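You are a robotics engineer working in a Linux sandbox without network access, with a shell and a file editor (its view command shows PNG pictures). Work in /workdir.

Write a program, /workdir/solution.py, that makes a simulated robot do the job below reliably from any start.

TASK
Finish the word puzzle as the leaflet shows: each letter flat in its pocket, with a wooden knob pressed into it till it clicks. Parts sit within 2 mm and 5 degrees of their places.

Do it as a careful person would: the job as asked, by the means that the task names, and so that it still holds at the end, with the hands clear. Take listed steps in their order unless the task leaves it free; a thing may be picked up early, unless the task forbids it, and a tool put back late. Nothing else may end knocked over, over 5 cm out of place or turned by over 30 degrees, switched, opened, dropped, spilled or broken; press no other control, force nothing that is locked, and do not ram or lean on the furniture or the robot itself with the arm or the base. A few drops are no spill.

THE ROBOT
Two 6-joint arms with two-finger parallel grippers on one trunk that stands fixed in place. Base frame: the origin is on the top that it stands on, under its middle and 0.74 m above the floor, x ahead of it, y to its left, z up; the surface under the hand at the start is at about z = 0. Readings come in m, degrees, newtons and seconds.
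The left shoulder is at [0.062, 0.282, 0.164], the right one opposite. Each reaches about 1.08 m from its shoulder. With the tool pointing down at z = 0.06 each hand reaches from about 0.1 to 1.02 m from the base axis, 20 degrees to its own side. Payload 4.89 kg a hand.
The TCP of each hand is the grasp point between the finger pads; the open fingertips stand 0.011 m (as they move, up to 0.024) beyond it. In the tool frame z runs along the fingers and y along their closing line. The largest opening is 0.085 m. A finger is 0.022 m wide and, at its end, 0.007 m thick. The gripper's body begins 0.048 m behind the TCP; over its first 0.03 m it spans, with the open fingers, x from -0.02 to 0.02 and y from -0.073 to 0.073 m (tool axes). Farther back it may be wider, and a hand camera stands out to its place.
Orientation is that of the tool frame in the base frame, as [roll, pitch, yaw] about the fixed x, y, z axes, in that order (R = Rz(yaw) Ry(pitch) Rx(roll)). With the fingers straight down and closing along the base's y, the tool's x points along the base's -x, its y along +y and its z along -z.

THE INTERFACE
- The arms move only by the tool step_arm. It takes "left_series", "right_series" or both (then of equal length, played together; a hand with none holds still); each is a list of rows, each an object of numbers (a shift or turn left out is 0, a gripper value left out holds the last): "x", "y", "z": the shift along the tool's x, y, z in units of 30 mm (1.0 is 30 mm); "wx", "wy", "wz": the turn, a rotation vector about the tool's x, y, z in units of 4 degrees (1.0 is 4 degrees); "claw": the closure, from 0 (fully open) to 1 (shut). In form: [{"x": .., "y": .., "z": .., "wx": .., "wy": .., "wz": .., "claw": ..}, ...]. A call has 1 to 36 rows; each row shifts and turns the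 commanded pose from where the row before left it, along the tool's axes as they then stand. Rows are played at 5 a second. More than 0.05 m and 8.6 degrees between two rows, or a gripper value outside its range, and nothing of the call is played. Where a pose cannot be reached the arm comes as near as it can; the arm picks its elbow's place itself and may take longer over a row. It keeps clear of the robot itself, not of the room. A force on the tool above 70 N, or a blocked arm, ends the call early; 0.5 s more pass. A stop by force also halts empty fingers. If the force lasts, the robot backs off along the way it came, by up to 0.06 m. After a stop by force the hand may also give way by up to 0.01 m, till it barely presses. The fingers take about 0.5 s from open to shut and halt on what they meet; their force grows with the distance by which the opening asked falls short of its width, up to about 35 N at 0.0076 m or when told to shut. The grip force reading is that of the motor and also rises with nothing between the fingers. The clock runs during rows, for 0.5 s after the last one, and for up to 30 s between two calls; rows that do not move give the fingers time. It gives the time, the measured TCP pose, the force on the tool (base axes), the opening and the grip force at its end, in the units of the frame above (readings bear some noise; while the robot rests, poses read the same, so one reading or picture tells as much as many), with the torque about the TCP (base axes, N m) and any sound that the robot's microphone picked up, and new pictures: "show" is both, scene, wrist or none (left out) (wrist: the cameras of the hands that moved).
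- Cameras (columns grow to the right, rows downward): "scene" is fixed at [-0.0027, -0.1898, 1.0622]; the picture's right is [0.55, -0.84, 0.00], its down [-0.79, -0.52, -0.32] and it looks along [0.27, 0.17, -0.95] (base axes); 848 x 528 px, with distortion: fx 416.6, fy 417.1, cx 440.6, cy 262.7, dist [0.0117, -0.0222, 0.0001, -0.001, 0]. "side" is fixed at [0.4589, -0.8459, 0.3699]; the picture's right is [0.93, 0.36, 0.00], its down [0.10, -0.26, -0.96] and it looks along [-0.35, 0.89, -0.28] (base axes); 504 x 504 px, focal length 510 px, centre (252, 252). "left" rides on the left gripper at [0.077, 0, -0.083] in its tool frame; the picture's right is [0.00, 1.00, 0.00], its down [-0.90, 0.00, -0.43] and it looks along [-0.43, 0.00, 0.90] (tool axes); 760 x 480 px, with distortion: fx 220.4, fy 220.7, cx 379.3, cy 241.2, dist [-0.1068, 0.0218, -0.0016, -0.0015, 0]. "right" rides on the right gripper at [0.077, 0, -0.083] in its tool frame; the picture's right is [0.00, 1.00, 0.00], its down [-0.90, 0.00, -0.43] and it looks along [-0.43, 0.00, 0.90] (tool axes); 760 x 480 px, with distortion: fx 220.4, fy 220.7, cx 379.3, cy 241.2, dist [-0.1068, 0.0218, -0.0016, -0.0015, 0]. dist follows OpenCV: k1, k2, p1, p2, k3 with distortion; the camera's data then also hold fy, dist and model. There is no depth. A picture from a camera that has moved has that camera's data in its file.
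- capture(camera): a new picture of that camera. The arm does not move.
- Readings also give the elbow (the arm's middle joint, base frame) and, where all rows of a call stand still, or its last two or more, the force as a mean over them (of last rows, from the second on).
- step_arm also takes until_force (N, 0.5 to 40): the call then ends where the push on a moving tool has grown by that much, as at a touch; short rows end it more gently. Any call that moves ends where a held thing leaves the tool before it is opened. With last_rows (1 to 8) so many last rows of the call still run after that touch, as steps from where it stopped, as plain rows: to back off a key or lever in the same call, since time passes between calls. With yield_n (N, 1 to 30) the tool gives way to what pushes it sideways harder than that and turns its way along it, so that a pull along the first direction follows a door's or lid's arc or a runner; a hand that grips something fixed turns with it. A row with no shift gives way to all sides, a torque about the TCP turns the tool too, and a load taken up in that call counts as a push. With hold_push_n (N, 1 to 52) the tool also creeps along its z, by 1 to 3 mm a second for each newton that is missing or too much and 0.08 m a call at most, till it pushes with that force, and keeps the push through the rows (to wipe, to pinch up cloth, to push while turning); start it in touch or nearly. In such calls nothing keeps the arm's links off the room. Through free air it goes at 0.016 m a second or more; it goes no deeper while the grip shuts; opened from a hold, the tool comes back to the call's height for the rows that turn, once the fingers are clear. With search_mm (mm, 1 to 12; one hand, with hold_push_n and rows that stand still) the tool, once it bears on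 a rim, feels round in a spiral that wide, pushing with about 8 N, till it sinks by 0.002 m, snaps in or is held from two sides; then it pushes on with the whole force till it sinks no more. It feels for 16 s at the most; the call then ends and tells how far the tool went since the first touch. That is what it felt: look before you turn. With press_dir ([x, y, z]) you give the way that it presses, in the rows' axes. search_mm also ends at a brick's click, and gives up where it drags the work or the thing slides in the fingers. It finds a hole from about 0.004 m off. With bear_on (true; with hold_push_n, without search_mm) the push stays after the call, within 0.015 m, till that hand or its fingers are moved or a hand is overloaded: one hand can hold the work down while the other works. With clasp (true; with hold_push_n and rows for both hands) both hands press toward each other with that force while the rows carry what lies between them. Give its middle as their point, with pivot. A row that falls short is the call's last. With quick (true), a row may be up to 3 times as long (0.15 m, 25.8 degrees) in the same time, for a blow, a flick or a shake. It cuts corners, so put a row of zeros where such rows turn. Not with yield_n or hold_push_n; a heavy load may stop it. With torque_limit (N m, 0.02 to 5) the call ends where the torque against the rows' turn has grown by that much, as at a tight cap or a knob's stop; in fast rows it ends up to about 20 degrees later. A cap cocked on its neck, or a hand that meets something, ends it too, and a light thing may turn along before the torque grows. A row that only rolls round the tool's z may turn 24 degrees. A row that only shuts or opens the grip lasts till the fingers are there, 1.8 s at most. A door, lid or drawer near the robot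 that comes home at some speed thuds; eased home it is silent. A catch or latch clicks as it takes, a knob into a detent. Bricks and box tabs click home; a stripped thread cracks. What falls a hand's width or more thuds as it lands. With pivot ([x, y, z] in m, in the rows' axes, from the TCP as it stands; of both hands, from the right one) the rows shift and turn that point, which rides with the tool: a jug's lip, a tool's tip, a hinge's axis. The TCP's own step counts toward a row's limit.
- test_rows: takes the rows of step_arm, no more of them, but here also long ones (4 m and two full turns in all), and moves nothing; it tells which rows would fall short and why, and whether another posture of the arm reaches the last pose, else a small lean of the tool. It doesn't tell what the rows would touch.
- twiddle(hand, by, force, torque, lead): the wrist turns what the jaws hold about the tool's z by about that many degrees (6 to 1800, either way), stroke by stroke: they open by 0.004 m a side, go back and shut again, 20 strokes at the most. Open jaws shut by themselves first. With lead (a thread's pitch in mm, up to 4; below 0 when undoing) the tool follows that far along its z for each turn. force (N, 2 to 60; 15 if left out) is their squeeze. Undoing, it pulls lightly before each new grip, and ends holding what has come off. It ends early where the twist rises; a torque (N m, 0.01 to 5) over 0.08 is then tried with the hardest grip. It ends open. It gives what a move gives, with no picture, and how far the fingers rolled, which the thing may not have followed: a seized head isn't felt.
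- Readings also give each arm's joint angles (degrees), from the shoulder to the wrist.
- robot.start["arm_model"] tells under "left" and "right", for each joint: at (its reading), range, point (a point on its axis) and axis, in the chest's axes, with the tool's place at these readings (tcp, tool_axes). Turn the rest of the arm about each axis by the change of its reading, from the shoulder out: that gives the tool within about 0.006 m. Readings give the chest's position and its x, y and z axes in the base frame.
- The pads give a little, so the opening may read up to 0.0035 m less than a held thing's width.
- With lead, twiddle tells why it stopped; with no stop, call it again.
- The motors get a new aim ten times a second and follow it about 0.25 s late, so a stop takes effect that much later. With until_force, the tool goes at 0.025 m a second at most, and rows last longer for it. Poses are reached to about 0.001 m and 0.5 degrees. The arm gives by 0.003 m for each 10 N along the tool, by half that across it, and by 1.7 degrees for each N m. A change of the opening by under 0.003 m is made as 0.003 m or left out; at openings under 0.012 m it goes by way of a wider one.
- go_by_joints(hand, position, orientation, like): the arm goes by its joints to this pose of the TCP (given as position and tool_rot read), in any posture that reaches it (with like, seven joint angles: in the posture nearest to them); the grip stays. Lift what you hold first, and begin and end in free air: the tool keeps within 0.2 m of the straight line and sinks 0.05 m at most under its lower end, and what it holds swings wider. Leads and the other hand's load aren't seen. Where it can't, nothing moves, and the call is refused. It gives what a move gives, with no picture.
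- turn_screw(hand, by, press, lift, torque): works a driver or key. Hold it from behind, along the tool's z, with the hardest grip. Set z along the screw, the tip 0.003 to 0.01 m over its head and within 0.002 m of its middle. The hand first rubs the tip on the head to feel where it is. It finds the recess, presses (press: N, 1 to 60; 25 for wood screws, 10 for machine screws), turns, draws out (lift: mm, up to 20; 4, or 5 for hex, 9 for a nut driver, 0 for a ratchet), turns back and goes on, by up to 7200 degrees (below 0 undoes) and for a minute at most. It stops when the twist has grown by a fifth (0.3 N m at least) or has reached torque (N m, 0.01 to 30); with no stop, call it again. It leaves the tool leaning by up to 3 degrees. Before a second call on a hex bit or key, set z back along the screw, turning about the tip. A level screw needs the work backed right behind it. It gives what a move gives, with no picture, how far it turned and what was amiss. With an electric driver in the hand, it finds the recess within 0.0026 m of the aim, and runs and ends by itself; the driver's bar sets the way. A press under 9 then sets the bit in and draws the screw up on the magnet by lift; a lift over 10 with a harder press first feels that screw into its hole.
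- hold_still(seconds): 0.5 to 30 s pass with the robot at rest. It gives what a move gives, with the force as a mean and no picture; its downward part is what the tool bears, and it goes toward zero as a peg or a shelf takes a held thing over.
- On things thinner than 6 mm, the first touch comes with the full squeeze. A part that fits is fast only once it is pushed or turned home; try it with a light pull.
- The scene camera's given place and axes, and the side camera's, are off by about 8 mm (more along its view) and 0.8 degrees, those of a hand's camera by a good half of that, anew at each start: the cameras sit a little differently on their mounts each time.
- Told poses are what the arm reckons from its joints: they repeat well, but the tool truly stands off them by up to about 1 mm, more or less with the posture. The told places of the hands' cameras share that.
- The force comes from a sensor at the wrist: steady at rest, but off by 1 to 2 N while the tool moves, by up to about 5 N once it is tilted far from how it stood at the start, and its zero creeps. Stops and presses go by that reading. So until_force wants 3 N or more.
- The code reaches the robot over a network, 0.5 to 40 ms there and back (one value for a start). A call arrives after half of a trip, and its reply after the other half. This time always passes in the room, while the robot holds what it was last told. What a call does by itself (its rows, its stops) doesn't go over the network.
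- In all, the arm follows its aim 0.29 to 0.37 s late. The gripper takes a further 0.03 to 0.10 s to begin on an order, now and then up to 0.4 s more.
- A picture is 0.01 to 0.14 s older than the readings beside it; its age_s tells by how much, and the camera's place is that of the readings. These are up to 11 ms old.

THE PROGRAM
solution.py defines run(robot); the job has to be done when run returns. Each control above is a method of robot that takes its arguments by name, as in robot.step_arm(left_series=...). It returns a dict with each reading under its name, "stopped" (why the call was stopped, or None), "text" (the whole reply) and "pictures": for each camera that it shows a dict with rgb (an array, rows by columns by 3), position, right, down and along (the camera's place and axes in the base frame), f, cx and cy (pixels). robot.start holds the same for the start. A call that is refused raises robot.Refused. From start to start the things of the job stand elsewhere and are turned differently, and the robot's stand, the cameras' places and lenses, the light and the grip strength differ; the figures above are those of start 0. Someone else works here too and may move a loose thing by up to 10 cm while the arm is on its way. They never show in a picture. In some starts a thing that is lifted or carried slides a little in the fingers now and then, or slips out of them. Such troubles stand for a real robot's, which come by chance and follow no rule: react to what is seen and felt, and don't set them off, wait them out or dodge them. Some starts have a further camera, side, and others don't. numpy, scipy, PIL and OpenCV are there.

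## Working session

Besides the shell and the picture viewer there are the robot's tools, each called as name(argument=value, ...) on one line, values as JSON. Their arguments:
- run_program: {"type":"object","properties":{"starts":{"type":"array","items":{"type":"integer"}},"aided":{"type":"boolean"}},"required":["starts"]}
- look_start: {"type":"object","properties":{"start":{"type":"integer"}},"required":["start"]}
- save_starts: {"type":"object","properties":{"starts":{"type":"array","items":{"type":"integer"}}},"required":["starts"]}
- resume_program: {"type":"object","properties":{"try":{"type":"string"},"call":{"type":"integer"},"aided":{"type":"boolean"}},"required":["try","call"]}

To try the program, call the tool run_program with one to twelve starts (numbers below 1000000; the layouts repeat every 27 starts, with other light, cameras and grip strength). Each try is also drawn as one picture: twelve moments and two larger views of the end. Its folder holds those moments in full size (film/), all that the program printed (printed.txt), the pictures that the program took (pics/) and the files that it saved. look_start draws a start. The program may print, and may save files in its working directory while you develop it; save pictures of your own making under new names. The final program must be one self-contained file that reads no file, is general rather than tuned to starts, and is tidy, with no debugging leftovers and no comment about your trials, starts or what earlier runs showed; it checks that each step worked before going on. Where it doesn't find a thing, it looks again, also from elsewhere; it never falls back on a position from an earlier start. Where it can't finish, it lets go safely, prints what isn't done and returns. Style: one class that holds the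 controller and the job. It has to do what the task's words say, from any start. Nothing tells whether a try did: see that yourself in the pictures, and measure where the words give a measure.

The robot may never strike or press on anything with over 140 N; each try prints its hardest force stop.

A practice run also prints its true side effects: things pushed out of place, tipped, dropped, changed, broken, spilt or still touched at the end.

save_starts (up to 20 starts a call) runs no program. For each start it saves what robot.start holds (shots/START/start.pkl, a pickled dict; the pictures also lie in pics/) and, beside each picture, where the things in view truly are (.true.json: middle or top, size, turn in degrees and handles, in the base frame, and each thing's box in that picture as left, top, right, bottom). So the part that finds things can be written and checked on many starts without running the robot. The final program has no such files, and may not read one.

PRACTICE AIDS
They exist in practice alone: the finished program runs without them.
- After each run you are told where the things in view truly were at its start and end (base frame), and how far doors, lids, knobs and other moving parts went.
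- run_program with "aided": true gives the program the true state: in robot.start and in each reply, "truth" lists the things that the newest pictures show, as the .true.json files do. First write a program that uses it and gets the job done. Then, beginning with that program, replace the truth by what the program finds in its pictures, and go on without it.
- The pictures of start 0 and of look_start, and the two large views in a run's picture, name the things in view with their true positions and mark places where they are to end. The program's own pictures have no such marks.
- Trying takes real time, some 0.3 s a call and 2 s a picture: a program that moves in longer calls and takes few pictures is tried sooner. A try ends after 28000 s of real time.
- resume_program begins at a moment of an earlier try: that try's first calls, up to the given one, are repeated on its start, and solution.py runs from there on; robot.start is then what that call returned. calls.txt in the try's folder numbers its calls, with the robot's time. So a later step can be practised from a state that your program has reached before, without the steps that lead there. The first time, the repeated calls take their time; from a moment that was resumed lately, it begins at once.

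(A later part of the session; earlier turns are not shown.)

```bash
cd /workdir && ls && wc -l src/*.py && cat src/a_geom.py
```

```text
an1.py
boardavg.npy
body.py
build.py
c005.npy
cal.pkl
cal1.py
cal2.py
cal3.py
ds.py
dv.py
fake.py
g1.py
gaps.py
kin.py
log.txt
mont.py
pics
pk.pkl
pv.py
runs
shots
solution.py
src
start0
summ.py
t1.py
t2.py
t3.py
t4.py
t5.py
t6.py
t7.py
t8.py
t9.py
v
vc.py
xlib.py
  250 src/a_geom.py
  144 src/b_shapes.py
  227 src/c_camera.py
   97 src/d_find.py
   51 src/dev_collect.py
   22 src/dev_collect2.py
  177 src/e_motion.py
  968 total
"""Finishes the PLAY word puzzle: each letter into its pocket, then a knob into it, as the leaflet orders."""
import itertools
from types import SimpleNamespace as Record

import cv2
import numpy as np
from scipy.spatial.transform import Rotation

MM = 1e-3
UP = np.array([0.0, 0.0, 1.0])


# ---------------------------------------------------------------- geometry (m, degrees; poses are 4 x 4)

def length(v):
    return np.linalg.norm(v, axis=-1)


def unit(v):
    return v / (length(v)[..., None] + 1e-12)


def dot(a, b):
    return np.sum(a * b, axis=-1)


def vec(*parts):
    return np.stack(np.broadcast_arrays(*parts), axis=-1).astype(float)


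def grid(*axes):
    return vec(*np.meshgrid(*axes, indexing="ij")).reshape(-1, len(axes))


def wrap(angle):
    return (angle + 180.0) % 360.0 - 180.0


def heading(azimuth, dip=0.0):
    """Unit vector of an azimuth and a dip below the horizontal."""
    a, d = np.radians(azimuth), np.radians(dip)
    return vec(np.cos(a) * np.cos(d), np.sin(a) * np.cos(d), -np.sin(d))


def azimuth_of(v):
    return np.degrees(np.arctan2(v[..., 1], v[..., 0]))


def frame(origin, azimuth=0.0, dip=0.0):
    """Pose whose x has that azimuth and dip, and whose y is level."""
    return from_axes(origin, heading(azimuth, dip), heading(azimuth, dip - 90.0))


def tool_frame(origin, azimuth, lean=0.0):
    """Tool pose with the camera toward an azimuth; a positive lean points the fingers that way too."""
    return from_axes(origin, heading(azimuth, -lean), heading(azimuth, 90.0 - lean))


def from_axes(origin, x, z):
    origin, x, z = np.broadcast_arrays(origin, x, z)
    pose = np.zeros(x.shape[:-1] + (4, 4))
    pose[..., :3, :] = np.stack([x, np.cross(z, x), z, origin], -1)
    pose[..., 3, 3] = 1.0
    return pose


def from_twist(twist):
    """Pose of a shift and a rotation vector."""
    turn = Rotation.from_rotvec(twist[3:], degrees=True).as_matrix()
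    return from_axes(twist[:3], turn[:, 0], turn[:, 2])


def to_twist(pose):
    return np.r_[place(pose), Rotation.from_matrix(pose[:3, :3]).as_rotvec(degrees=True)]


def place(pose):
    return pose[..., :3, 3]


def yaw(pose):
    return azimuth_of(pose[..., :3, 0])


def shifted(pose, shift):
    return frame(shift) @ pose


def carried(pose, points):
    """Points (n, 3) given in a pose's own axes, in the axes that the pose is given in."""
    return points @ np.swapaxes(pose[..., :3, :3], -1, -2) + place(pose)[..., None, :]


inverse = np.linalg.inv


def segment_gap(a0, a1, b0, b1):
    """Least distance between the segments a0-a1 and b0-b1."""
    u, v, w = a1 - a0, b1 - b0, a0 - b0
    uu, vv, uv, uw, vw = dot(u, u) + 1e-12, dot(v, v) + 1e-12, dot(u, v), dot(u, w), dot(v, w)
    s = np.clip((uv * vw - vv * uw) / (uu * vv - uv * uv + 1e-14), 0, 1)
    t = np.clip((uv * s + vw) / vv, 0, 1)
    s = np.clip((uv * t - uw) / uu, 0, 1)
    return length(w + s[..., None] * u - t[..., None] * v)


def sample(image, pixels, method=cv2.INTER_LINEAR):
    """An image's values at pixels (..., 2), given as (column, row)."""
    flat = np.float32(pixels).reshape(-1, 2)
    rows = np.resize(flat, (len(flat) // 256 + 1, 256, 2))
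    values = cv2.remap(image, rows, None, method, borderMode=cv2.BORDER_REPLICATE)
    return values.reshape(-1, *image.shape[2:])[:len(flat)].reshape(pixels.shape[:-1] + image.shape[2:])


def outline_gap(shape, points):
    """How far outside a flat shape's outline points lie, given in its own axes."""
    return sample(shape.distance, points[..., 1::-1] / MM + len(shape.distance) // 2)


def solid(pose, half, rounding=0.0, shape=None):
    """A box of those half sizes, grown by a rounding; with a shape, only what lies within its outline."""
    return Record(pose=pose, half=np.array(half, float), rounding=rounding, shape=shape)


def solid_gap(points, solids, reach=0.05):
    """Distance of points (..., 3) from the nearest solid, negative inside; exact up to the reach."""
    flat = points.reshape(-1, 3)
    gap = np.full(len(flat), reach)
    for body in solids:
        local = (flat - place(body.pose)) @ body.pose[:3, :3]
        out = np.abs(local) - body.half
        near = np.flatnonzero(np.maximum(np.maximum(out[:, 0], out[:, 1]), out[:, 2]) < body.rounding + reach)
        out = out[near] if body.shape is None else vec(outline_gap(body.shape, local[near]), out[near, 2])
        gap[near] = np.minimum(gap[near], length(np.maximum(out, 0)) + np.minimum(out.max(-1), 0) - body.rounding)
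    return gap.reshape(points.shape[:-1])


def ground(points, solids, inset=0.0):
    """Height of the table, or of the flat things on it, under points."""
    height = np.zeros(points.shape[:-1])
    for body in solids:
        if body.shape is not None:
            over = outline_gap(body.shape, carried(inverse(body.pose), points)) < -inset
            height = np.maximum(height, over * (place(body.pose)[2] + body.half[2]))
    return height


# ---------------------------------------------------------------- the robot

MIRROR = {"right": np.array([1.0, 1.0, 1.0]), "left": np.array([1.0, -1.0, 1.0])}
OTHER = {"right": "left", "left": "right"}
SHOULDER = np.array([0.06, -0.42, 0.164])
JOINT_LOW = np.array([-167.0, -92.0, 10.0, -62.0, 14.0, -171.0])
JOINT_HIGH = np.array([167.0, 109.0, 161.0, 269.0, 166.0, 171.0])
DRAWN_IN = np.array([0.0, -35.0, 100.0, 65.0, 90.0, 0.0])
PARKED = np.array([-165.0, -10.0, 90.0, 80.0, 90.0, 0.0])
FULL_OPENING = 0.0852
PAD_HALF_WIDTH = 0.011
CAMERA = np.array([0.077, 0.0, -0.083])
MAST = Record(a=np.array([[-0.015, 0, 0.0], [-0.11, 0.014, 0.11], [-0.11, -0.014, 0.11], [-0.02, 0, 0.11]]),
              b=np.array([[-0.015, 0, 0.05], [0.054, 0.014, 0.11], [0.054, -0.014, 0.11], [-0.2, 0, 1.05]]),
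              radius=np.array([0.05, 0.014, 0.014, 0.03]))


def fingertip(opening):
    """How far the fingertips stand beyond the TCP."""
    return np.sqrt(0.0575 ** 2 - (opening / 2 - 0.0055) ** 2) - 0.033


def arm_chain(hand, q):
    """Points and directions along an arm for joint angles q (..., 6), in the base frame."""
    _, q2, q3, q4, q5, q6 = np.moveaxis(np.radians(q), -1, 0)[..., None]
    out, side = heading(q[..., 0]), heading(q[..., 0] + 90.0)
    upper = np.sin(q2) * out + np.cos(q2) * UP
    fore = np.sin(q2 + q3) * out + np.cos(q2 + q3) * UP
    link = np.cos(q2 + q3 - q4) * out - np.sin(q2 + q3 - q4) * UP
    z = np.cross(side, link) * np.sin(q5) + side * np.cos(q5)
    x = -link * np.cos(q6) - np.cross(z, link) * np.sin(q6)
    elbow = SHOULDER + 0.425 * upper
    wrist = elbow + 0.392 * fore
    tcp = wrist + 0.134 * side + 0.1 * link + 0.242 * z
    m = MIRROR[hand]
    return Record(shoulder=SHOULDER * m + 0 * out, elbow=elbow * m, wrist=wrist * m, side=side * m, upper=upper * m,
                  link=link * m, tool=from_axes(tcp * m, x * m, z * m))


def joints_for(hand, tool):
    """Joint angles (..., 6) for tool poses, with the elbow up; NaN where out of reach or range."""
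    m = MIRROR[hand]
    x, z = tool[..., :3, 0] * m, tool[..., :3, 2] * m
    w = place(tool) * m - 0.242 * z - SHOULDER
    with np.errstate(invalid="ignore", divide="ignore"):
        q1 = azimuth_of(w) - np.degrees(np.arcsin(0.134 / np.hypot(w[..., 0], w[..., 1])))
        out, side = heading(q1), heading(q1 + 90.0)
        link = unit(np.cross(z, side))
        w = w - 0.1 * link
        reach, rise = dot(w, out), w[..., 2]
        q3 = np.arccos((reach ** 2 + rise ** 2 - 0.425 ** 2 - 0.392 ** 2) / (2 * 0.425 * 0.392))
        q2 = np.arctan2(reach, rise) - np.arctan2(0.392 * np.sin(q3), 0.425 + 0.392 * np.cos(q3))
        q4 = q2 + q3 - np.arctan2(-link[..., 2], dot(link, out))
        q6 = np.arctan2(-dot(x, np.cross(z, link)), -dot(x, link))
        q = np.degrees(vec(np.radians(q1), q2, q3, q4, np.arccos(dot(z, side)), q6))
        q[..., 3] = wrap(q[..., 3] - 104.0) + 104.0
        return np.where(np.all((q >= JOINT_LOW) & (q <= JOINT_HIGH), -1, keepdims=True), q, np.nan)


def arm_capsules(hand, q, opening):
    """An arm as capsules: foot, shoulder, upper arm, elbow, forearm, two wrist links, then the hand's parts."""
    c = arm_chain(hand, q)
    bend = c.wrist + 0.134 * c.side
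    half = opening / 2

    def tool(*point):
        return carried(c.tool, np.array([point]))[..., 0, :]

    parts = [(c.shoulder - 0.12 * UP, c.shoulder + 0.019 * UP, 0.062),
             (c.shoulder + 0.038 * c.side, c.shoulder + 0.158 * c.side, 0.06),
             (c.shoulder + 0.138 * c.side, c.shoulder + 0.138 * c.side + 0.4 * c.upper, 0.05),
             (c.elbow + 0.027 * c.side, c.elbow + 0.147 * c.side, 0.055),
             (c.elbow + 0.007 * c.side, c.wrist + 0.007 * c.side, 0.038),
             (c.wrist - 0.013 * c.side, c.wrist + 0.127 * c.side, 0.04),
             (bend - 0.01 * c.link, bend + 0.11 * c.link, 0.04),
             (tool(0, 0, -0.262), tool(0, 0, -0.1), 0.04),
             (tool(0.082, -0.006, -0.094), tool(0.082, 0.006, -0.094), 0.024),
             (tool(-0.04, 0, -0.11), tool(-0.04, 0, -0.083), 0.016),
             (tool(0, -0.036 - 0.4 * half, -0.062), tool(0, 0.036 + 0.4 * half, -0.062), 0.021),
             (tool(0, -0.02 - 0.7 * half, -0.045), tool(0, -0.004 - half, -0.015), 0.016),
             (tool(0, 0.02 + 0.7 * half, -0.045), tool(0, 0.004 + half, -0.015), 0.016)]
    return Record(a=np.stack([a for a, _, _ in parts], -2), b=np.stack([b for _, b, _ in parts], -2),
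                  radius=np.array([radius for _, _, radius in parts]), tool=c.tool)


def capsule_gap(one, some, other, others):
    """Least gap between some capsules of one body and some of another."""
    gaps = segment_gap(one.a[..., some, None, :], one.b[..., some, None, :],
                       other.a[..., None, others, :], other.b[..., None, others, :])
    return (gaps - one.radius[some, None] - other.radius[others]).min((-1, -2))


def finger_points(opening):
    """Points over the inner and outer faces of both fingers, in the tool's axes."""
    x, back, outer, side = grid(np.linspace(-1, 1, 5) * PAD_HALF_WIDTH, np.array([0, 5, 11, 19, 30]) * MM,
                                [0, 1], [-1, 1]).T
    return vec(x, side * (opening / 2 + outer * (0.0072 + 0.15 * back)), fingertip(opening) - back)


JOINT_COST = np.array([0.02, 0.02, 0.02, 0.01, 0.01, 0.01])
TRAVEL_HEIGHT = 0.048
TABLE = solid(frame(-UP), [2.0, 2.0, 1.0])
TRAVEL_FLOOR = solid(frame(-UP), [2.0, 2.0, 1.042])
```

```bash
cd /workdir && cat src/b_shapes.py src/c_camera.py
```

```text
# ---------------------------------------------------------------- the puzzle's parts

WORD = "PLAY"
LETTER_THICKNESS = 11 * MM
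STROKE_RADIUS = 7.75 * MM
POCKET_RADIUS = 8.75 * MM
POCKET_FLOOR = 5 * MM
BOARD_TOP = 11.2 * MM
BOARD_HALF = np.array([0.145, 0.055])
BLOCK_HALF = np.array([0.095, 0.022, 0.0086])
BOX_HALVES = np.array([[0.065, 0.095, 0.0275], [0.075, 0.1, 0.05]])
LEAFLET_HALF = np.array([0.152, 0.21, 0.04])
LEAFLET_SLOPE = 60.0
BOWL = np.radians(np.linspace(90, -90, 13))
STROKES = {"P": [[(0, -24.75), (0, 24.75), *vec(12.7 + 17.1 * np.cos(BOWL), 7.9 + 16.85 * np.sin(BOWL)), (0, -9)]],
           "L": [[(0, 24.75), (0, -24.75), (27.7, -24.75)]],
           "A": [[(-20.85, -24.75), (0, 24.75), (20.85, -24.75)], [(-16.3, -14), (16.3, -14)]],
           "Y": [[(-17.85, 24.75), (0, -2.2), (17.85, 24.75)], [(0, -2.2), (0, -24.75)]]}
STROKES = {name: [np.array(line) * MM for line in lines] for name, lines in STROKES.items()}
POCKET = {name: frame(vec(x * MM, 0, POCKET_FLOOR)) for name, x in zip(WORD, (-112.9, -48.85, 32.15, 96.1))}
HOLE = {name: vec(0, y * MM, LETTER_THICKNESS) for name, y in zip(WORD, (-5.9, -8.0, 14.1, -0.15))}

# A knob's origin is the middle of its head and its x points to the peg: (x, radius) of head, neck and peg.
KNOB_PROFILE = [np.array(rings) * MM for rings in (
    [(-5.35, 4.7), (-3.3, 6.95), (-1.3, 7.8), (2, 7.9), (3.5, 7.4), (5.5, 6.4)],
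    [(5.5, 6.28), (17.4, 6.25)], [(17.4, 3.2), (22, 3.05), (23.7, 1.8)])]
HEAD_RADIUS = 7.5 * MM
PEG_TIP = 23 * MM
KNOB_RINGS = [np.concatenate([vec(x, *(r * heading(np.arange(0, 360, 15))[:, :2].T)) for x, r in rings])
              for rings in KNOB_PROFILE]
KNOB_POINTS = np.concatenate([vec(x, *(r * heading(np.arange(0, 360, 30))[:, :2].T)) for x, r in np.array(
    [(-5, 4.4), (-3, 6.7), (-1, 7.4), (2, 7.4), (5, 6), (9, 5.8), (13, 5.8), (17, 5.7), (20, 2.7), (23, 2.2)]) * MM])


def stroke_outline(lines, radius, filled=False):
    """Closed outlines (n, 3) round strokes: anticlockwise outside, clockwise in holes."""
    pixel, middle = 0.1 * MM, np.array([1600, 700])
    canvas = np.zeros(2 * middle[::-1], np.uint8)
    cv2.polylines(canvas, [np.round(line / pixel + middle).astype(np.int32) for line in lines], False, 1)
    body = cv2.distanceTransform(1 - canvas, cv2.DIST_L2, cv2.DIST_MASK_PRECISE) <= radius / pixel + 0.5
    loops = cv2.findContours(body.astype(np.uint8), cv2.RETR_EXTERNAL if filled else cv2.RETR_LIST,
                             cv2.CHAIN_APPROX_NONE)[0]
    return [vec(*((loop[::-15, 0] - middle) * pixel).T, 0) for loop in loops]


def slab_outline(half, corner):
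    return stroke_outline([np.array([[1, 1], [-1, 1], [-1, -1], [1, -1], [1, 1]]) * (half - corner)], corner, True)


def stencil(loops, angle, step, margin=0.0):
    """Outlines, turned by an angle and filled, as a grid of that step."""
    size = 2 * int((max(length(loop).max() for loop in loops) + margin) / step) + 5
    canvas = np.zeros((4 * size, 4 * size), np.float32)
    cv2.fillPoly(canvas, [np.round(carried(frame(0.0 * UP, angle), loop)[:, 1::-1] * 4 / step + 2 * size - 0.5)
                          .astype(np.int32) for loop in loops], 1)
    return cv2.resize(canvas, (size, size), interpolation=cv2.INTER_AREA)


def flat_shape(colour, loops, top, wall=0.0, edged=np.s_[:]):
    """A flat thing: the outlines of its top face, its height, and how far its colour goes down its walls.

    Only the edged outlines are looked for in pictures.
    """
    inside = (cv2.resize(stencil(loops, 0, MM, 0.06), None, fx=3, fy=3) > 0.5).astype(np.uint8)
    distance = cv2.distanceTransform(1 - inside, cv2.DIST_L2, 5) - cv2.distanceTransform(inside, cv2.DIST_L2, 5)
    return Record(colour=colour, board=None, loops=loops, top=top, wall=wall, points=np.concatenate(loops[edged]),
                  along=np.concatenate([unit(np.roll(loop, -1, 0) - np.roll(loop, 1, 0)) for loop in loops[edged]]),
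                  distance=distance[1::3, 1::3] * MM / 3)


def board_shape(empty_pockets):
    pockets = [stroke_outline(STROKES[name], POCKET_RADIUS, True)[0][::-1] + place(POCKET[name]) * [1, 1, 0]
               for name in empty_pockets]
    stars = [(corner + 3.3 * heading(np.arange(0, 360, 30))) * MM for corner in grid([-134, 134], [-43, 43], [0])]
    return flat_shape("wood", slab_outline(BOARD_HALF, 12.5 * MM) + pockets + stars, BOARD_TOP, edged=np.s_[:-4])


def knob_shape(board=None):
    """A knob; with the board's pose, the board's own edges are not taken for its contour."""
    return Record(colour="wood", board=board, loops=None)


SHAPES = {name: flat_shape(name, stroke_outline(STROKES[name], STROKE_RADIUS), LETTER_THICKNESS, 9 * MM, np.s_[-1:])
          for name in WORD}
SHAPES["block"] = flat_shape("brown", slab_outline(BLOCK_HALF[:2], 4 * MM), 2 * BLOCK_HALF[2], 2 * BLOCK_HALF[2])
SHAPES["board"] = board_shape(WORD)
SHAPES["base"] = flat_shape("wood", slab_outline(BOARD_HALF, 12.5 * MM), POCKET_FLOOR)
SHAPES["stops"] = flat_shape("grey", [slab_outline(np.array(half) * MM, MM)[0] + vec(*middle, 0) * side * MM for side in (-1, 1)
                                      for middle, half in (((0, 62), (35, 6)), ((152, 0), (6, 25)))], 9 * MM)


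def flat_solid(name, pose):
    shape = SHAPES[name]
    return solid(shifted(pose, shape.top / 2 * UP), [*np.abs(shape.points[:, :2]).max(0), shape.top / 2], shape=shape)


def knob_solids(pose):
    return [solid(pose @ frame(vec(x, 0, 0) * MM), vec(half, 0, 0) * MM, radius * MM)
            for x, half, radius in ((0.5, 0.5, 7.5), (9, 4, 6.2), (19, 2, 3))]


def rested(pose, solids):
    """A lying knob, let down on what is under it."""
    poses = frame(place(pose) * [1, 1, 0], yaw(pose), np.arange(-38, 45, 3))
    points = carried(poses, KNOB_POINTS)
    lift = (ground(points, solids, 1.2 * MM) - points[..., 2]).max(1)
    best = np.argmin(lift + 6 * MM * poses[:, 2, 0])
    return shifted(poses[best], lift[best] * UP)


def contour(shape, pose, eye):
    """Points on a thing's contour as seen from an eye, and the outward normals square to the lines of sight."""
    eye = carried(inverse(pose), eye[None])[0]
    if shape.loops is None:
        points, along = knob_contour(eye)
    else:
        facing = dot(np.cross(shape.along, UP), eye - shape.points) > 0
        points, along = shape.points + (shape.top - shape.wall * facing)[:, None] * UP, shape.along
    return carried(pose, points), unit(np.cross(along, eye - points)) @ pose[:3, :3].T


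def knob_contour(eye):
    """Points and tangents round the hulls of head, neck and peg, without those that another of them covers."""
    sight = frame(eye, azimuth_of(eye), -np.degrees(np.arcsin(unit(eye)[2])))

    def flattened(points):
        local = (points - eye) @ sight[:3, :3]
        return (local[:, 1:] * length(eye) / MM / -local[:, :1]).astype(np.float32)

    corners = [rings[cv2.convexHull(flattened(rings), returnPoints=False)[:, 0]] for rings in KNOB_RINGS]
    points, along = [], []
    for hull in corners:
        loop = np.r_[hull, hull[:1]]
        run = np.r_[0, np.cumsum(length(np.diff(flattened(loop), axis=0)))]
        marks = vec(*(np.interp(np.arange(0, run[-1], 1.2), run, column) for column in loop.T))
        free = np.ones(len(marks), bool)
        for other in (flattened(other) for other in corners if other is not hull):
            edges, offsets = np.roll(other, -1, 0) - other, flattened(marks)[:, None] - other
            free &= (dot(offsets[..., ::-1] * [1, -1], unit(edges)) < -0.3).any(1)
        points.append(marks[free])
        along.append(unit(np.roll(marks, -1, 0) - np.roll(marks, 1, 0))[free])
    return np.concatenate(points), np.concatenate(along)


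# ---------------------------------------------------------------- pictures

# Log ratios red/green and green/blue against the table top; then where the likeness ramps up and down, as shares
# of that colour: from grey toward it, beyond it, and aside from it.
COLOURS = {"P": ((1.05, -0.08), (0.3, 0.65), (2.0, 3.0), (0.25, 0.45)),
           "L": ((0.17, 1.1), (0.4, 0.7), (2.0, 3.0), (0.15, 0.3)),
           "A": ((-0.58, 0.63), (0.25, 0.65), (2.0, 3.0), (0.3, 0.55)),
           "Y": ((-0.37, -0.65), (0.25, 0.65), (2.0, 3.0), (0.3, 0.55)),
           "wood": ((0.14, 0.21), (0.25, 0.62), (1.7, 2.2), (0.28, 0.52)),
           "brown": ((0.28, 0.2), (0.3, 0.7), (1.6, 2.0), (0.25, 0.45))}
BALL = unit(np.delete(grid([-1, 0, 1], [-1, 0, 1], [-1, 0, 1]), 13, 0))


def ramp(value, start, end):
    return np.clip((value - start) / (end - start), 0, 1)


def make_view(picture, camera):
    """A picture with its camera's data, and a mask of where it is open to the table."""
    red, green, blue = cv2.split(cv2.GaussianBlur(np.log(picture["rgb"].astype(np.float32) + 4), (0, 0), 0.7))
    return Record(told=from_axes(np.array(picture["position"]), unit(picture["right"]), unit(picture["along"])),
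                  focal=np.array([picture["f"], picture.get("fy", picture["f"])]), camera=camera, layers={},
                  centre=np.array([picture["cx"], picture["cy"]]), distortion=picture.get("dist", np.zeros(5)),
                  tint=np.dstack([red - green, green - blue]), light=(red + green + blue) / 3,
                  open=np.pad(np.ones_like(red)[2:-2, 2:-2], 2))


def cover(view, pieces):
    """Masks what convex pieces, each given by its corners, hide in a view."""
    mask, eye = np.ones_like(view.open), eye_pose(view)
    for piece in pieces:
        ahead = piece[unit(piece - place(eye)) @ eye[:3, 2] > 0.3]
        if len(ahead) > 2:
            cv2.fillConvexPoly(mask, cv2.convexHull(project(view, ahead).astype(np.int32)), 0)
    view.open *= cv2.erode(mask, np.ones((5, 5)))
    return view


def capsule_pieces(body, some):
    balls = np.linspace(body.a[some], body.b[some], 5, axis=1)[:, :, None] + body.radius[some, None, None, None] * BALL
    return list(np.concatenate([balls[:, :-1], balls[:, 1:]], 2).reshape(-1, 2 * len(BALL), 3))


def solid_pieces(body):
    corners = grid([0, 1], [0, 1], [-1, 2])
    return [carried(body.pose, (cell + corners * 2 / 3) * (body.half + body.rounding))
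            for cell in grid([-1, -1 / 3, 1 / 3], [-1, -1 / 3, 1 / 3], [-1 / 3])]


def eye_pose(view):
    """Where the camera of a view stood: its told pose, corrected by its calibration."""
    return view.told @ view.camera.correction


def project(view, points):
    """Pixel (column, row) of base-frame points; far outside the picture for those behind the camera."""
    pose = eye_pose(view)
    local = (points - place(pose)) @ pose[:3, :3]
    x, y = np.moveaxis(local[..., :2] / np.maximum(local[..., 2:], 1e-4), -1, 0)
    k1, k2, p1, p2, k3 = view.distortion
    rr = np.minimum(x * x + y * y, 100.0)
    gain = 1 + rr * (k1 + rr * (k2 + rr * k3))
    bent = vec(x * gain + 2 * p1 * x * y + p2 * (rr + 2 * x * x), y * gain + p1 * (rr + 2 * y * y) + 2 * p2 * x * y)
    return np.clip(bent * view.focal + view.centre, -1e4, 1e4).astype(np.float32)


def plane(centre, half, step):
    """A level grid (nx, ny, 3) about a point."""
    x, y = (np.arange(-round(size / step), round(size / step) + 1) * step for size in np.broadcast_to(half, 2))
    return centre + vec(x[:, None], y, 0)


def table_tint(views, points):
    """The commonest tint over points of the table: the white balance of a camera."""
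    seen = [(view, project(view, points)) for view in views]
    tints = np.concatenate([sample(view.tint, pixels)[sample(view.open, pixels) > 0.9] for view, pixels in seen])
    tint = np.median(tints, 0)
    for radius in (0.15, 0.1, 0.06):
        tint = np.median(tints[length(tints - tint) < radius], 0)
    return tint


def layers(view, colour):
    """How like a colour each pixel is, and an image that is higher on things of that colour than round them."""
    if colour not in view.layers:
        (a, b), toward, beyond, aside = COLOURS[colour]
        share, off = cv2.split(cv2.transform(view.tint - view.camera.white.astype(np.float32),
                                             np.array([[a, b], [b, -a]]) / (a * a + b * b)))
        off = np.abs(cv2.GaussianBlur(off, (0, 0), 1.2))
        field = like = ramp(share, *toward) * (1 - ramp(share, *beyond)) * (1 - ramp(off, *aside))
        if colour == "wood":
            field = ramp(share, *toward) * (1 - ramp(off, 0.8, 1.5)) + view.light
        view.layers[colour] = like, field - view.light * (colour == "brown")
    return view.layers[colour]


# ---------------------------------------------------------------- finding and fitting things

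SOFT_SLOPE = {"wood": 20.0}


def backdrop(view, points, board):
    """How far outside the wood of the board's top the line of sight through a point ends."""
    eye = place(eye_pose(view))
    ends = eye + (points - eye) * (BOARD_TOP - eye[2]) / (points[..., 2:] - eye[2])
    return outline_gap(SHAPES["board"], carried(inverse(board), ends))


def evidence(views, measure, points):
    """The mean over views of measure(view, pixels) on a level grid, the nearer and steeper views counting more."""
    total, weights = 0.0, 1e-6
    for view in views:
        pixels, sight = project(view, points), place(eye_pose(view)) - points
        weight = (sample(view.open, pixels) * (sight[..., 2] / dot(sight, sight)) ** 3)[..., None]
        total, weights = total + weight * measure(view, pixels), weights + weight
    return np.float32(total / weights)


def saturated_slope(values, step, soft):
    slope = np.dstack(np.gradient(cv2.GaussianBlur(values, (0, 0), 0.6), step))
    return slope / (length(slope)[..., None] + soft)


def peaks(scores, spacing, least, count):
    """Indices of the highest cells of a grid that top all those within a spacing."""
    window = np.ones((2 * int(spacing) + 1,) * 2)
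    cells = np.argwhere((scores >= cv2.dilate(scores, window)) & (scores > least))
    return sorted(map(tuple, cells), key=lambda cell: -scores[cell])[:count]


def edges(view, shape, pose, reach):
    """For the contour points that a view shows: how far out the nearest edge lies, and how clear it is."""
    eye = place(eye_pose(view))
    points, normals = contour(shape, pose, eye)
    pixel = length(points - eye) / view.focal[0]
    spacing = np.maximum(reach, 1.5 * pixel)[:, None] / 8
    steps = np.arange(-10, 11)
    across = points[:, None] + (spacing * steps)[..., None] * normals[:, None]
    pixels = project(view, across)
    profile = sample(layers(view, shape.colour)[1], pixels, cv2.INTER_CUBIC)
    slope = (profile[:, :-4] + profile[:, 1:-3] - profile[:, 3:-1] - profile[:, 4:]) / (6 * spacing)
    usable = np.ones(slope.shape, bool)
    if shape.board is not None:
        gap = backdrop(view, across, shape.board)
        inward, gap = gap[:, :-4] - gap[:, 4:] > 1.2 * spacing, gap[:, 2:-2] / pixel[:, None]
        usable = (np.abs(gap) > 3.3) | inward
        slope = cv2.GaussianBlur(slope * usable, (1, 5), 1.2)
        slope = np.where(gap < -3.3, np.abs(slope), slope * usable)
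    slope, steps = np.maximum(slope, 0), steps[2:-2]
    clear = slope / (slope + SOFT_SLOPE.get(shape.colour, 60.0))
    peak = (clear * (1 - 0.3 * (steps / 8) ** 2)).argmax(1)
    near = slope ** 3 * (np.abs(steps - steps[peak, None]) <= np.maximum(1.3 * pixel[:, None] / spacing, 1))
    offset = dot(near, steps) / (near.sum(1) + 1e-9) * spacing[:, 0]
    shown = (sample(view.open, pixels[:, 7:14]).min(1) > 0.9) & usable[:, 8]
    return Record(points=points[shown], normals=normals[shown], pixel=pixel[shown], offset=offset[shown],
                  clear=clear[np.arange(len(peak)), peak][shown], support=clear[shown, 6:11].max(1), share=shown.mean())


def lever(pose, points, normals):
    """How a twist in a pose's axes moves points along their normals."""
    return np.c_[normals @ pose[:3, :3], np.cross(points - place(pose), normals) @ pose[:3, :3] * np.radians(1)]


FLAT = np.array([0.03, 0.03, 1e-6, 1e-3, 1e-3, 20.0])
LOOSE = np.array([0.01, 0.01, 0.01, 1e-3, 20.0, 30.0])
RESTING = np.array([0.01, 0.01, 0.3 * MM, 1e-3, 1.0, 30.0])
MOUNTING = np.array([0.005, 0.005, 0.005, 0.6, 0.6, 0.6])


def fit(views, shape, pose, freedom, reaches=(4, 3, 2, 1.5, 1.5), calibrate=False):
    """A pose moved onto the edges in the views, each of its six ways about as far as its freedom allows.

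    With calibrate, the correction of the views' camera is fitted along with it.
    """
    camera, start = views[0].camera, pose
    spread = np.r_[freedom, MOUNTING if calibrate else np.full(6, 1e-9)]
    for reach in reaches:
        moved = np.r_[to_twist(inverse(start) @ pose), to_twist(camera.correction) * calibrate] / spread
        rows, offsets, weights, scales = [], [], [], []
        for view in views:
            seen = edges(view, shape, pose, reach * MM)
            rows.append(np.c_[lever(pose, seen.points, seen.normals), -lever(eye_pose(view), seen.points, seen.normals)])
            offsets.append(seen.offset)
            weights.append(seen.clear ** 2 / seen.pixel ** 2 * 2)
            scales.append(np.maximum(seen.pixel * 0.7, reach * MM / 4))
        rows, offsets, weights, scales = (np.concatenate(a) for a in (rows, offsets, weights, scales))
        rows, change = rows * spread, np.zeros(12)
        for _ in range(4):
            trust = weights / (1 + ((offsets - rows @ change) / (scales * 2)) ** 2) ** 2
            change = np.linalg.solve((rows.T * trust) @ rows + np.eye(12), (rows.T * trust) @ offsets - moved)
        pose = pose @ from_twist(change[:6] * spread[:6])
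        if calibrate:
            camera.correction = camera.correction @ from_twist(change[6:] * spread[6:])
    return pose


def agreement(views, shape, pose):
    """From 0 to 1, how well the views bear a pose out, the nearer ones counting more."""
    score, total = 0.0, 1e-9
    for view in views:
        seen = edges(view, shape, pose, 1.5 * MM)
        if seen.share > 0.3:
            inside = project(view, seen.points - seen.normals * 2.2 * MM)
            weight = seen.share / seen.pixel.mean() ** 3
            score += weight * (seen.support * sample(layers(view, shape.colour)[0], inside)).mean()
            total += weight
    return score / total


def find_flat(views, shape, centre, half, step, turn_step=10):
    """The likeliest (agreement, pose) of a flat thing that lies within a half size of a point."""
    def measure(view, pixels):
        like, field = (sample(layer, pixels) for layer in layers(view, shape.colour))
        return np.dstack([saturated_slope(field, step, 60.0), like])

    points, angles = plane(centre + shape.top * UP, half, step), np.arange(0, 360, turn_step)
    slope_x, slope_y, like = cv2.split(evidence(views, measure, points))
    rim = sum(length(loop - np.roll(loop, 1, 0)).sum() for loop in shape.loops)
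    image = (like - 1) / stencil(shape.loops, 0, step).sum()
    image -= (np.gradient(slope_x, axis=0) + np.gradient(slope_y, axis=1)) * step / rim
    scores = np.array([cv2.filter2D(image, -1, stencil(shape.loops, angle, step), borderType=cv2.BORDER_REPLICATE)
                       for angle in angles])
    poses = [fit(views, shape, frame(points[i, j] - shape.top * UP, angles[scores[:, i, j].argmax()]), FLAT)
             for i, j in peaks(scores.max(0), 6 * MM / step, -0.4, 3)]
    return max(((agreement(views, shape, pose), pose) for pose in poses), key=lambda pair: pair[0], default=(0.0, None))
```

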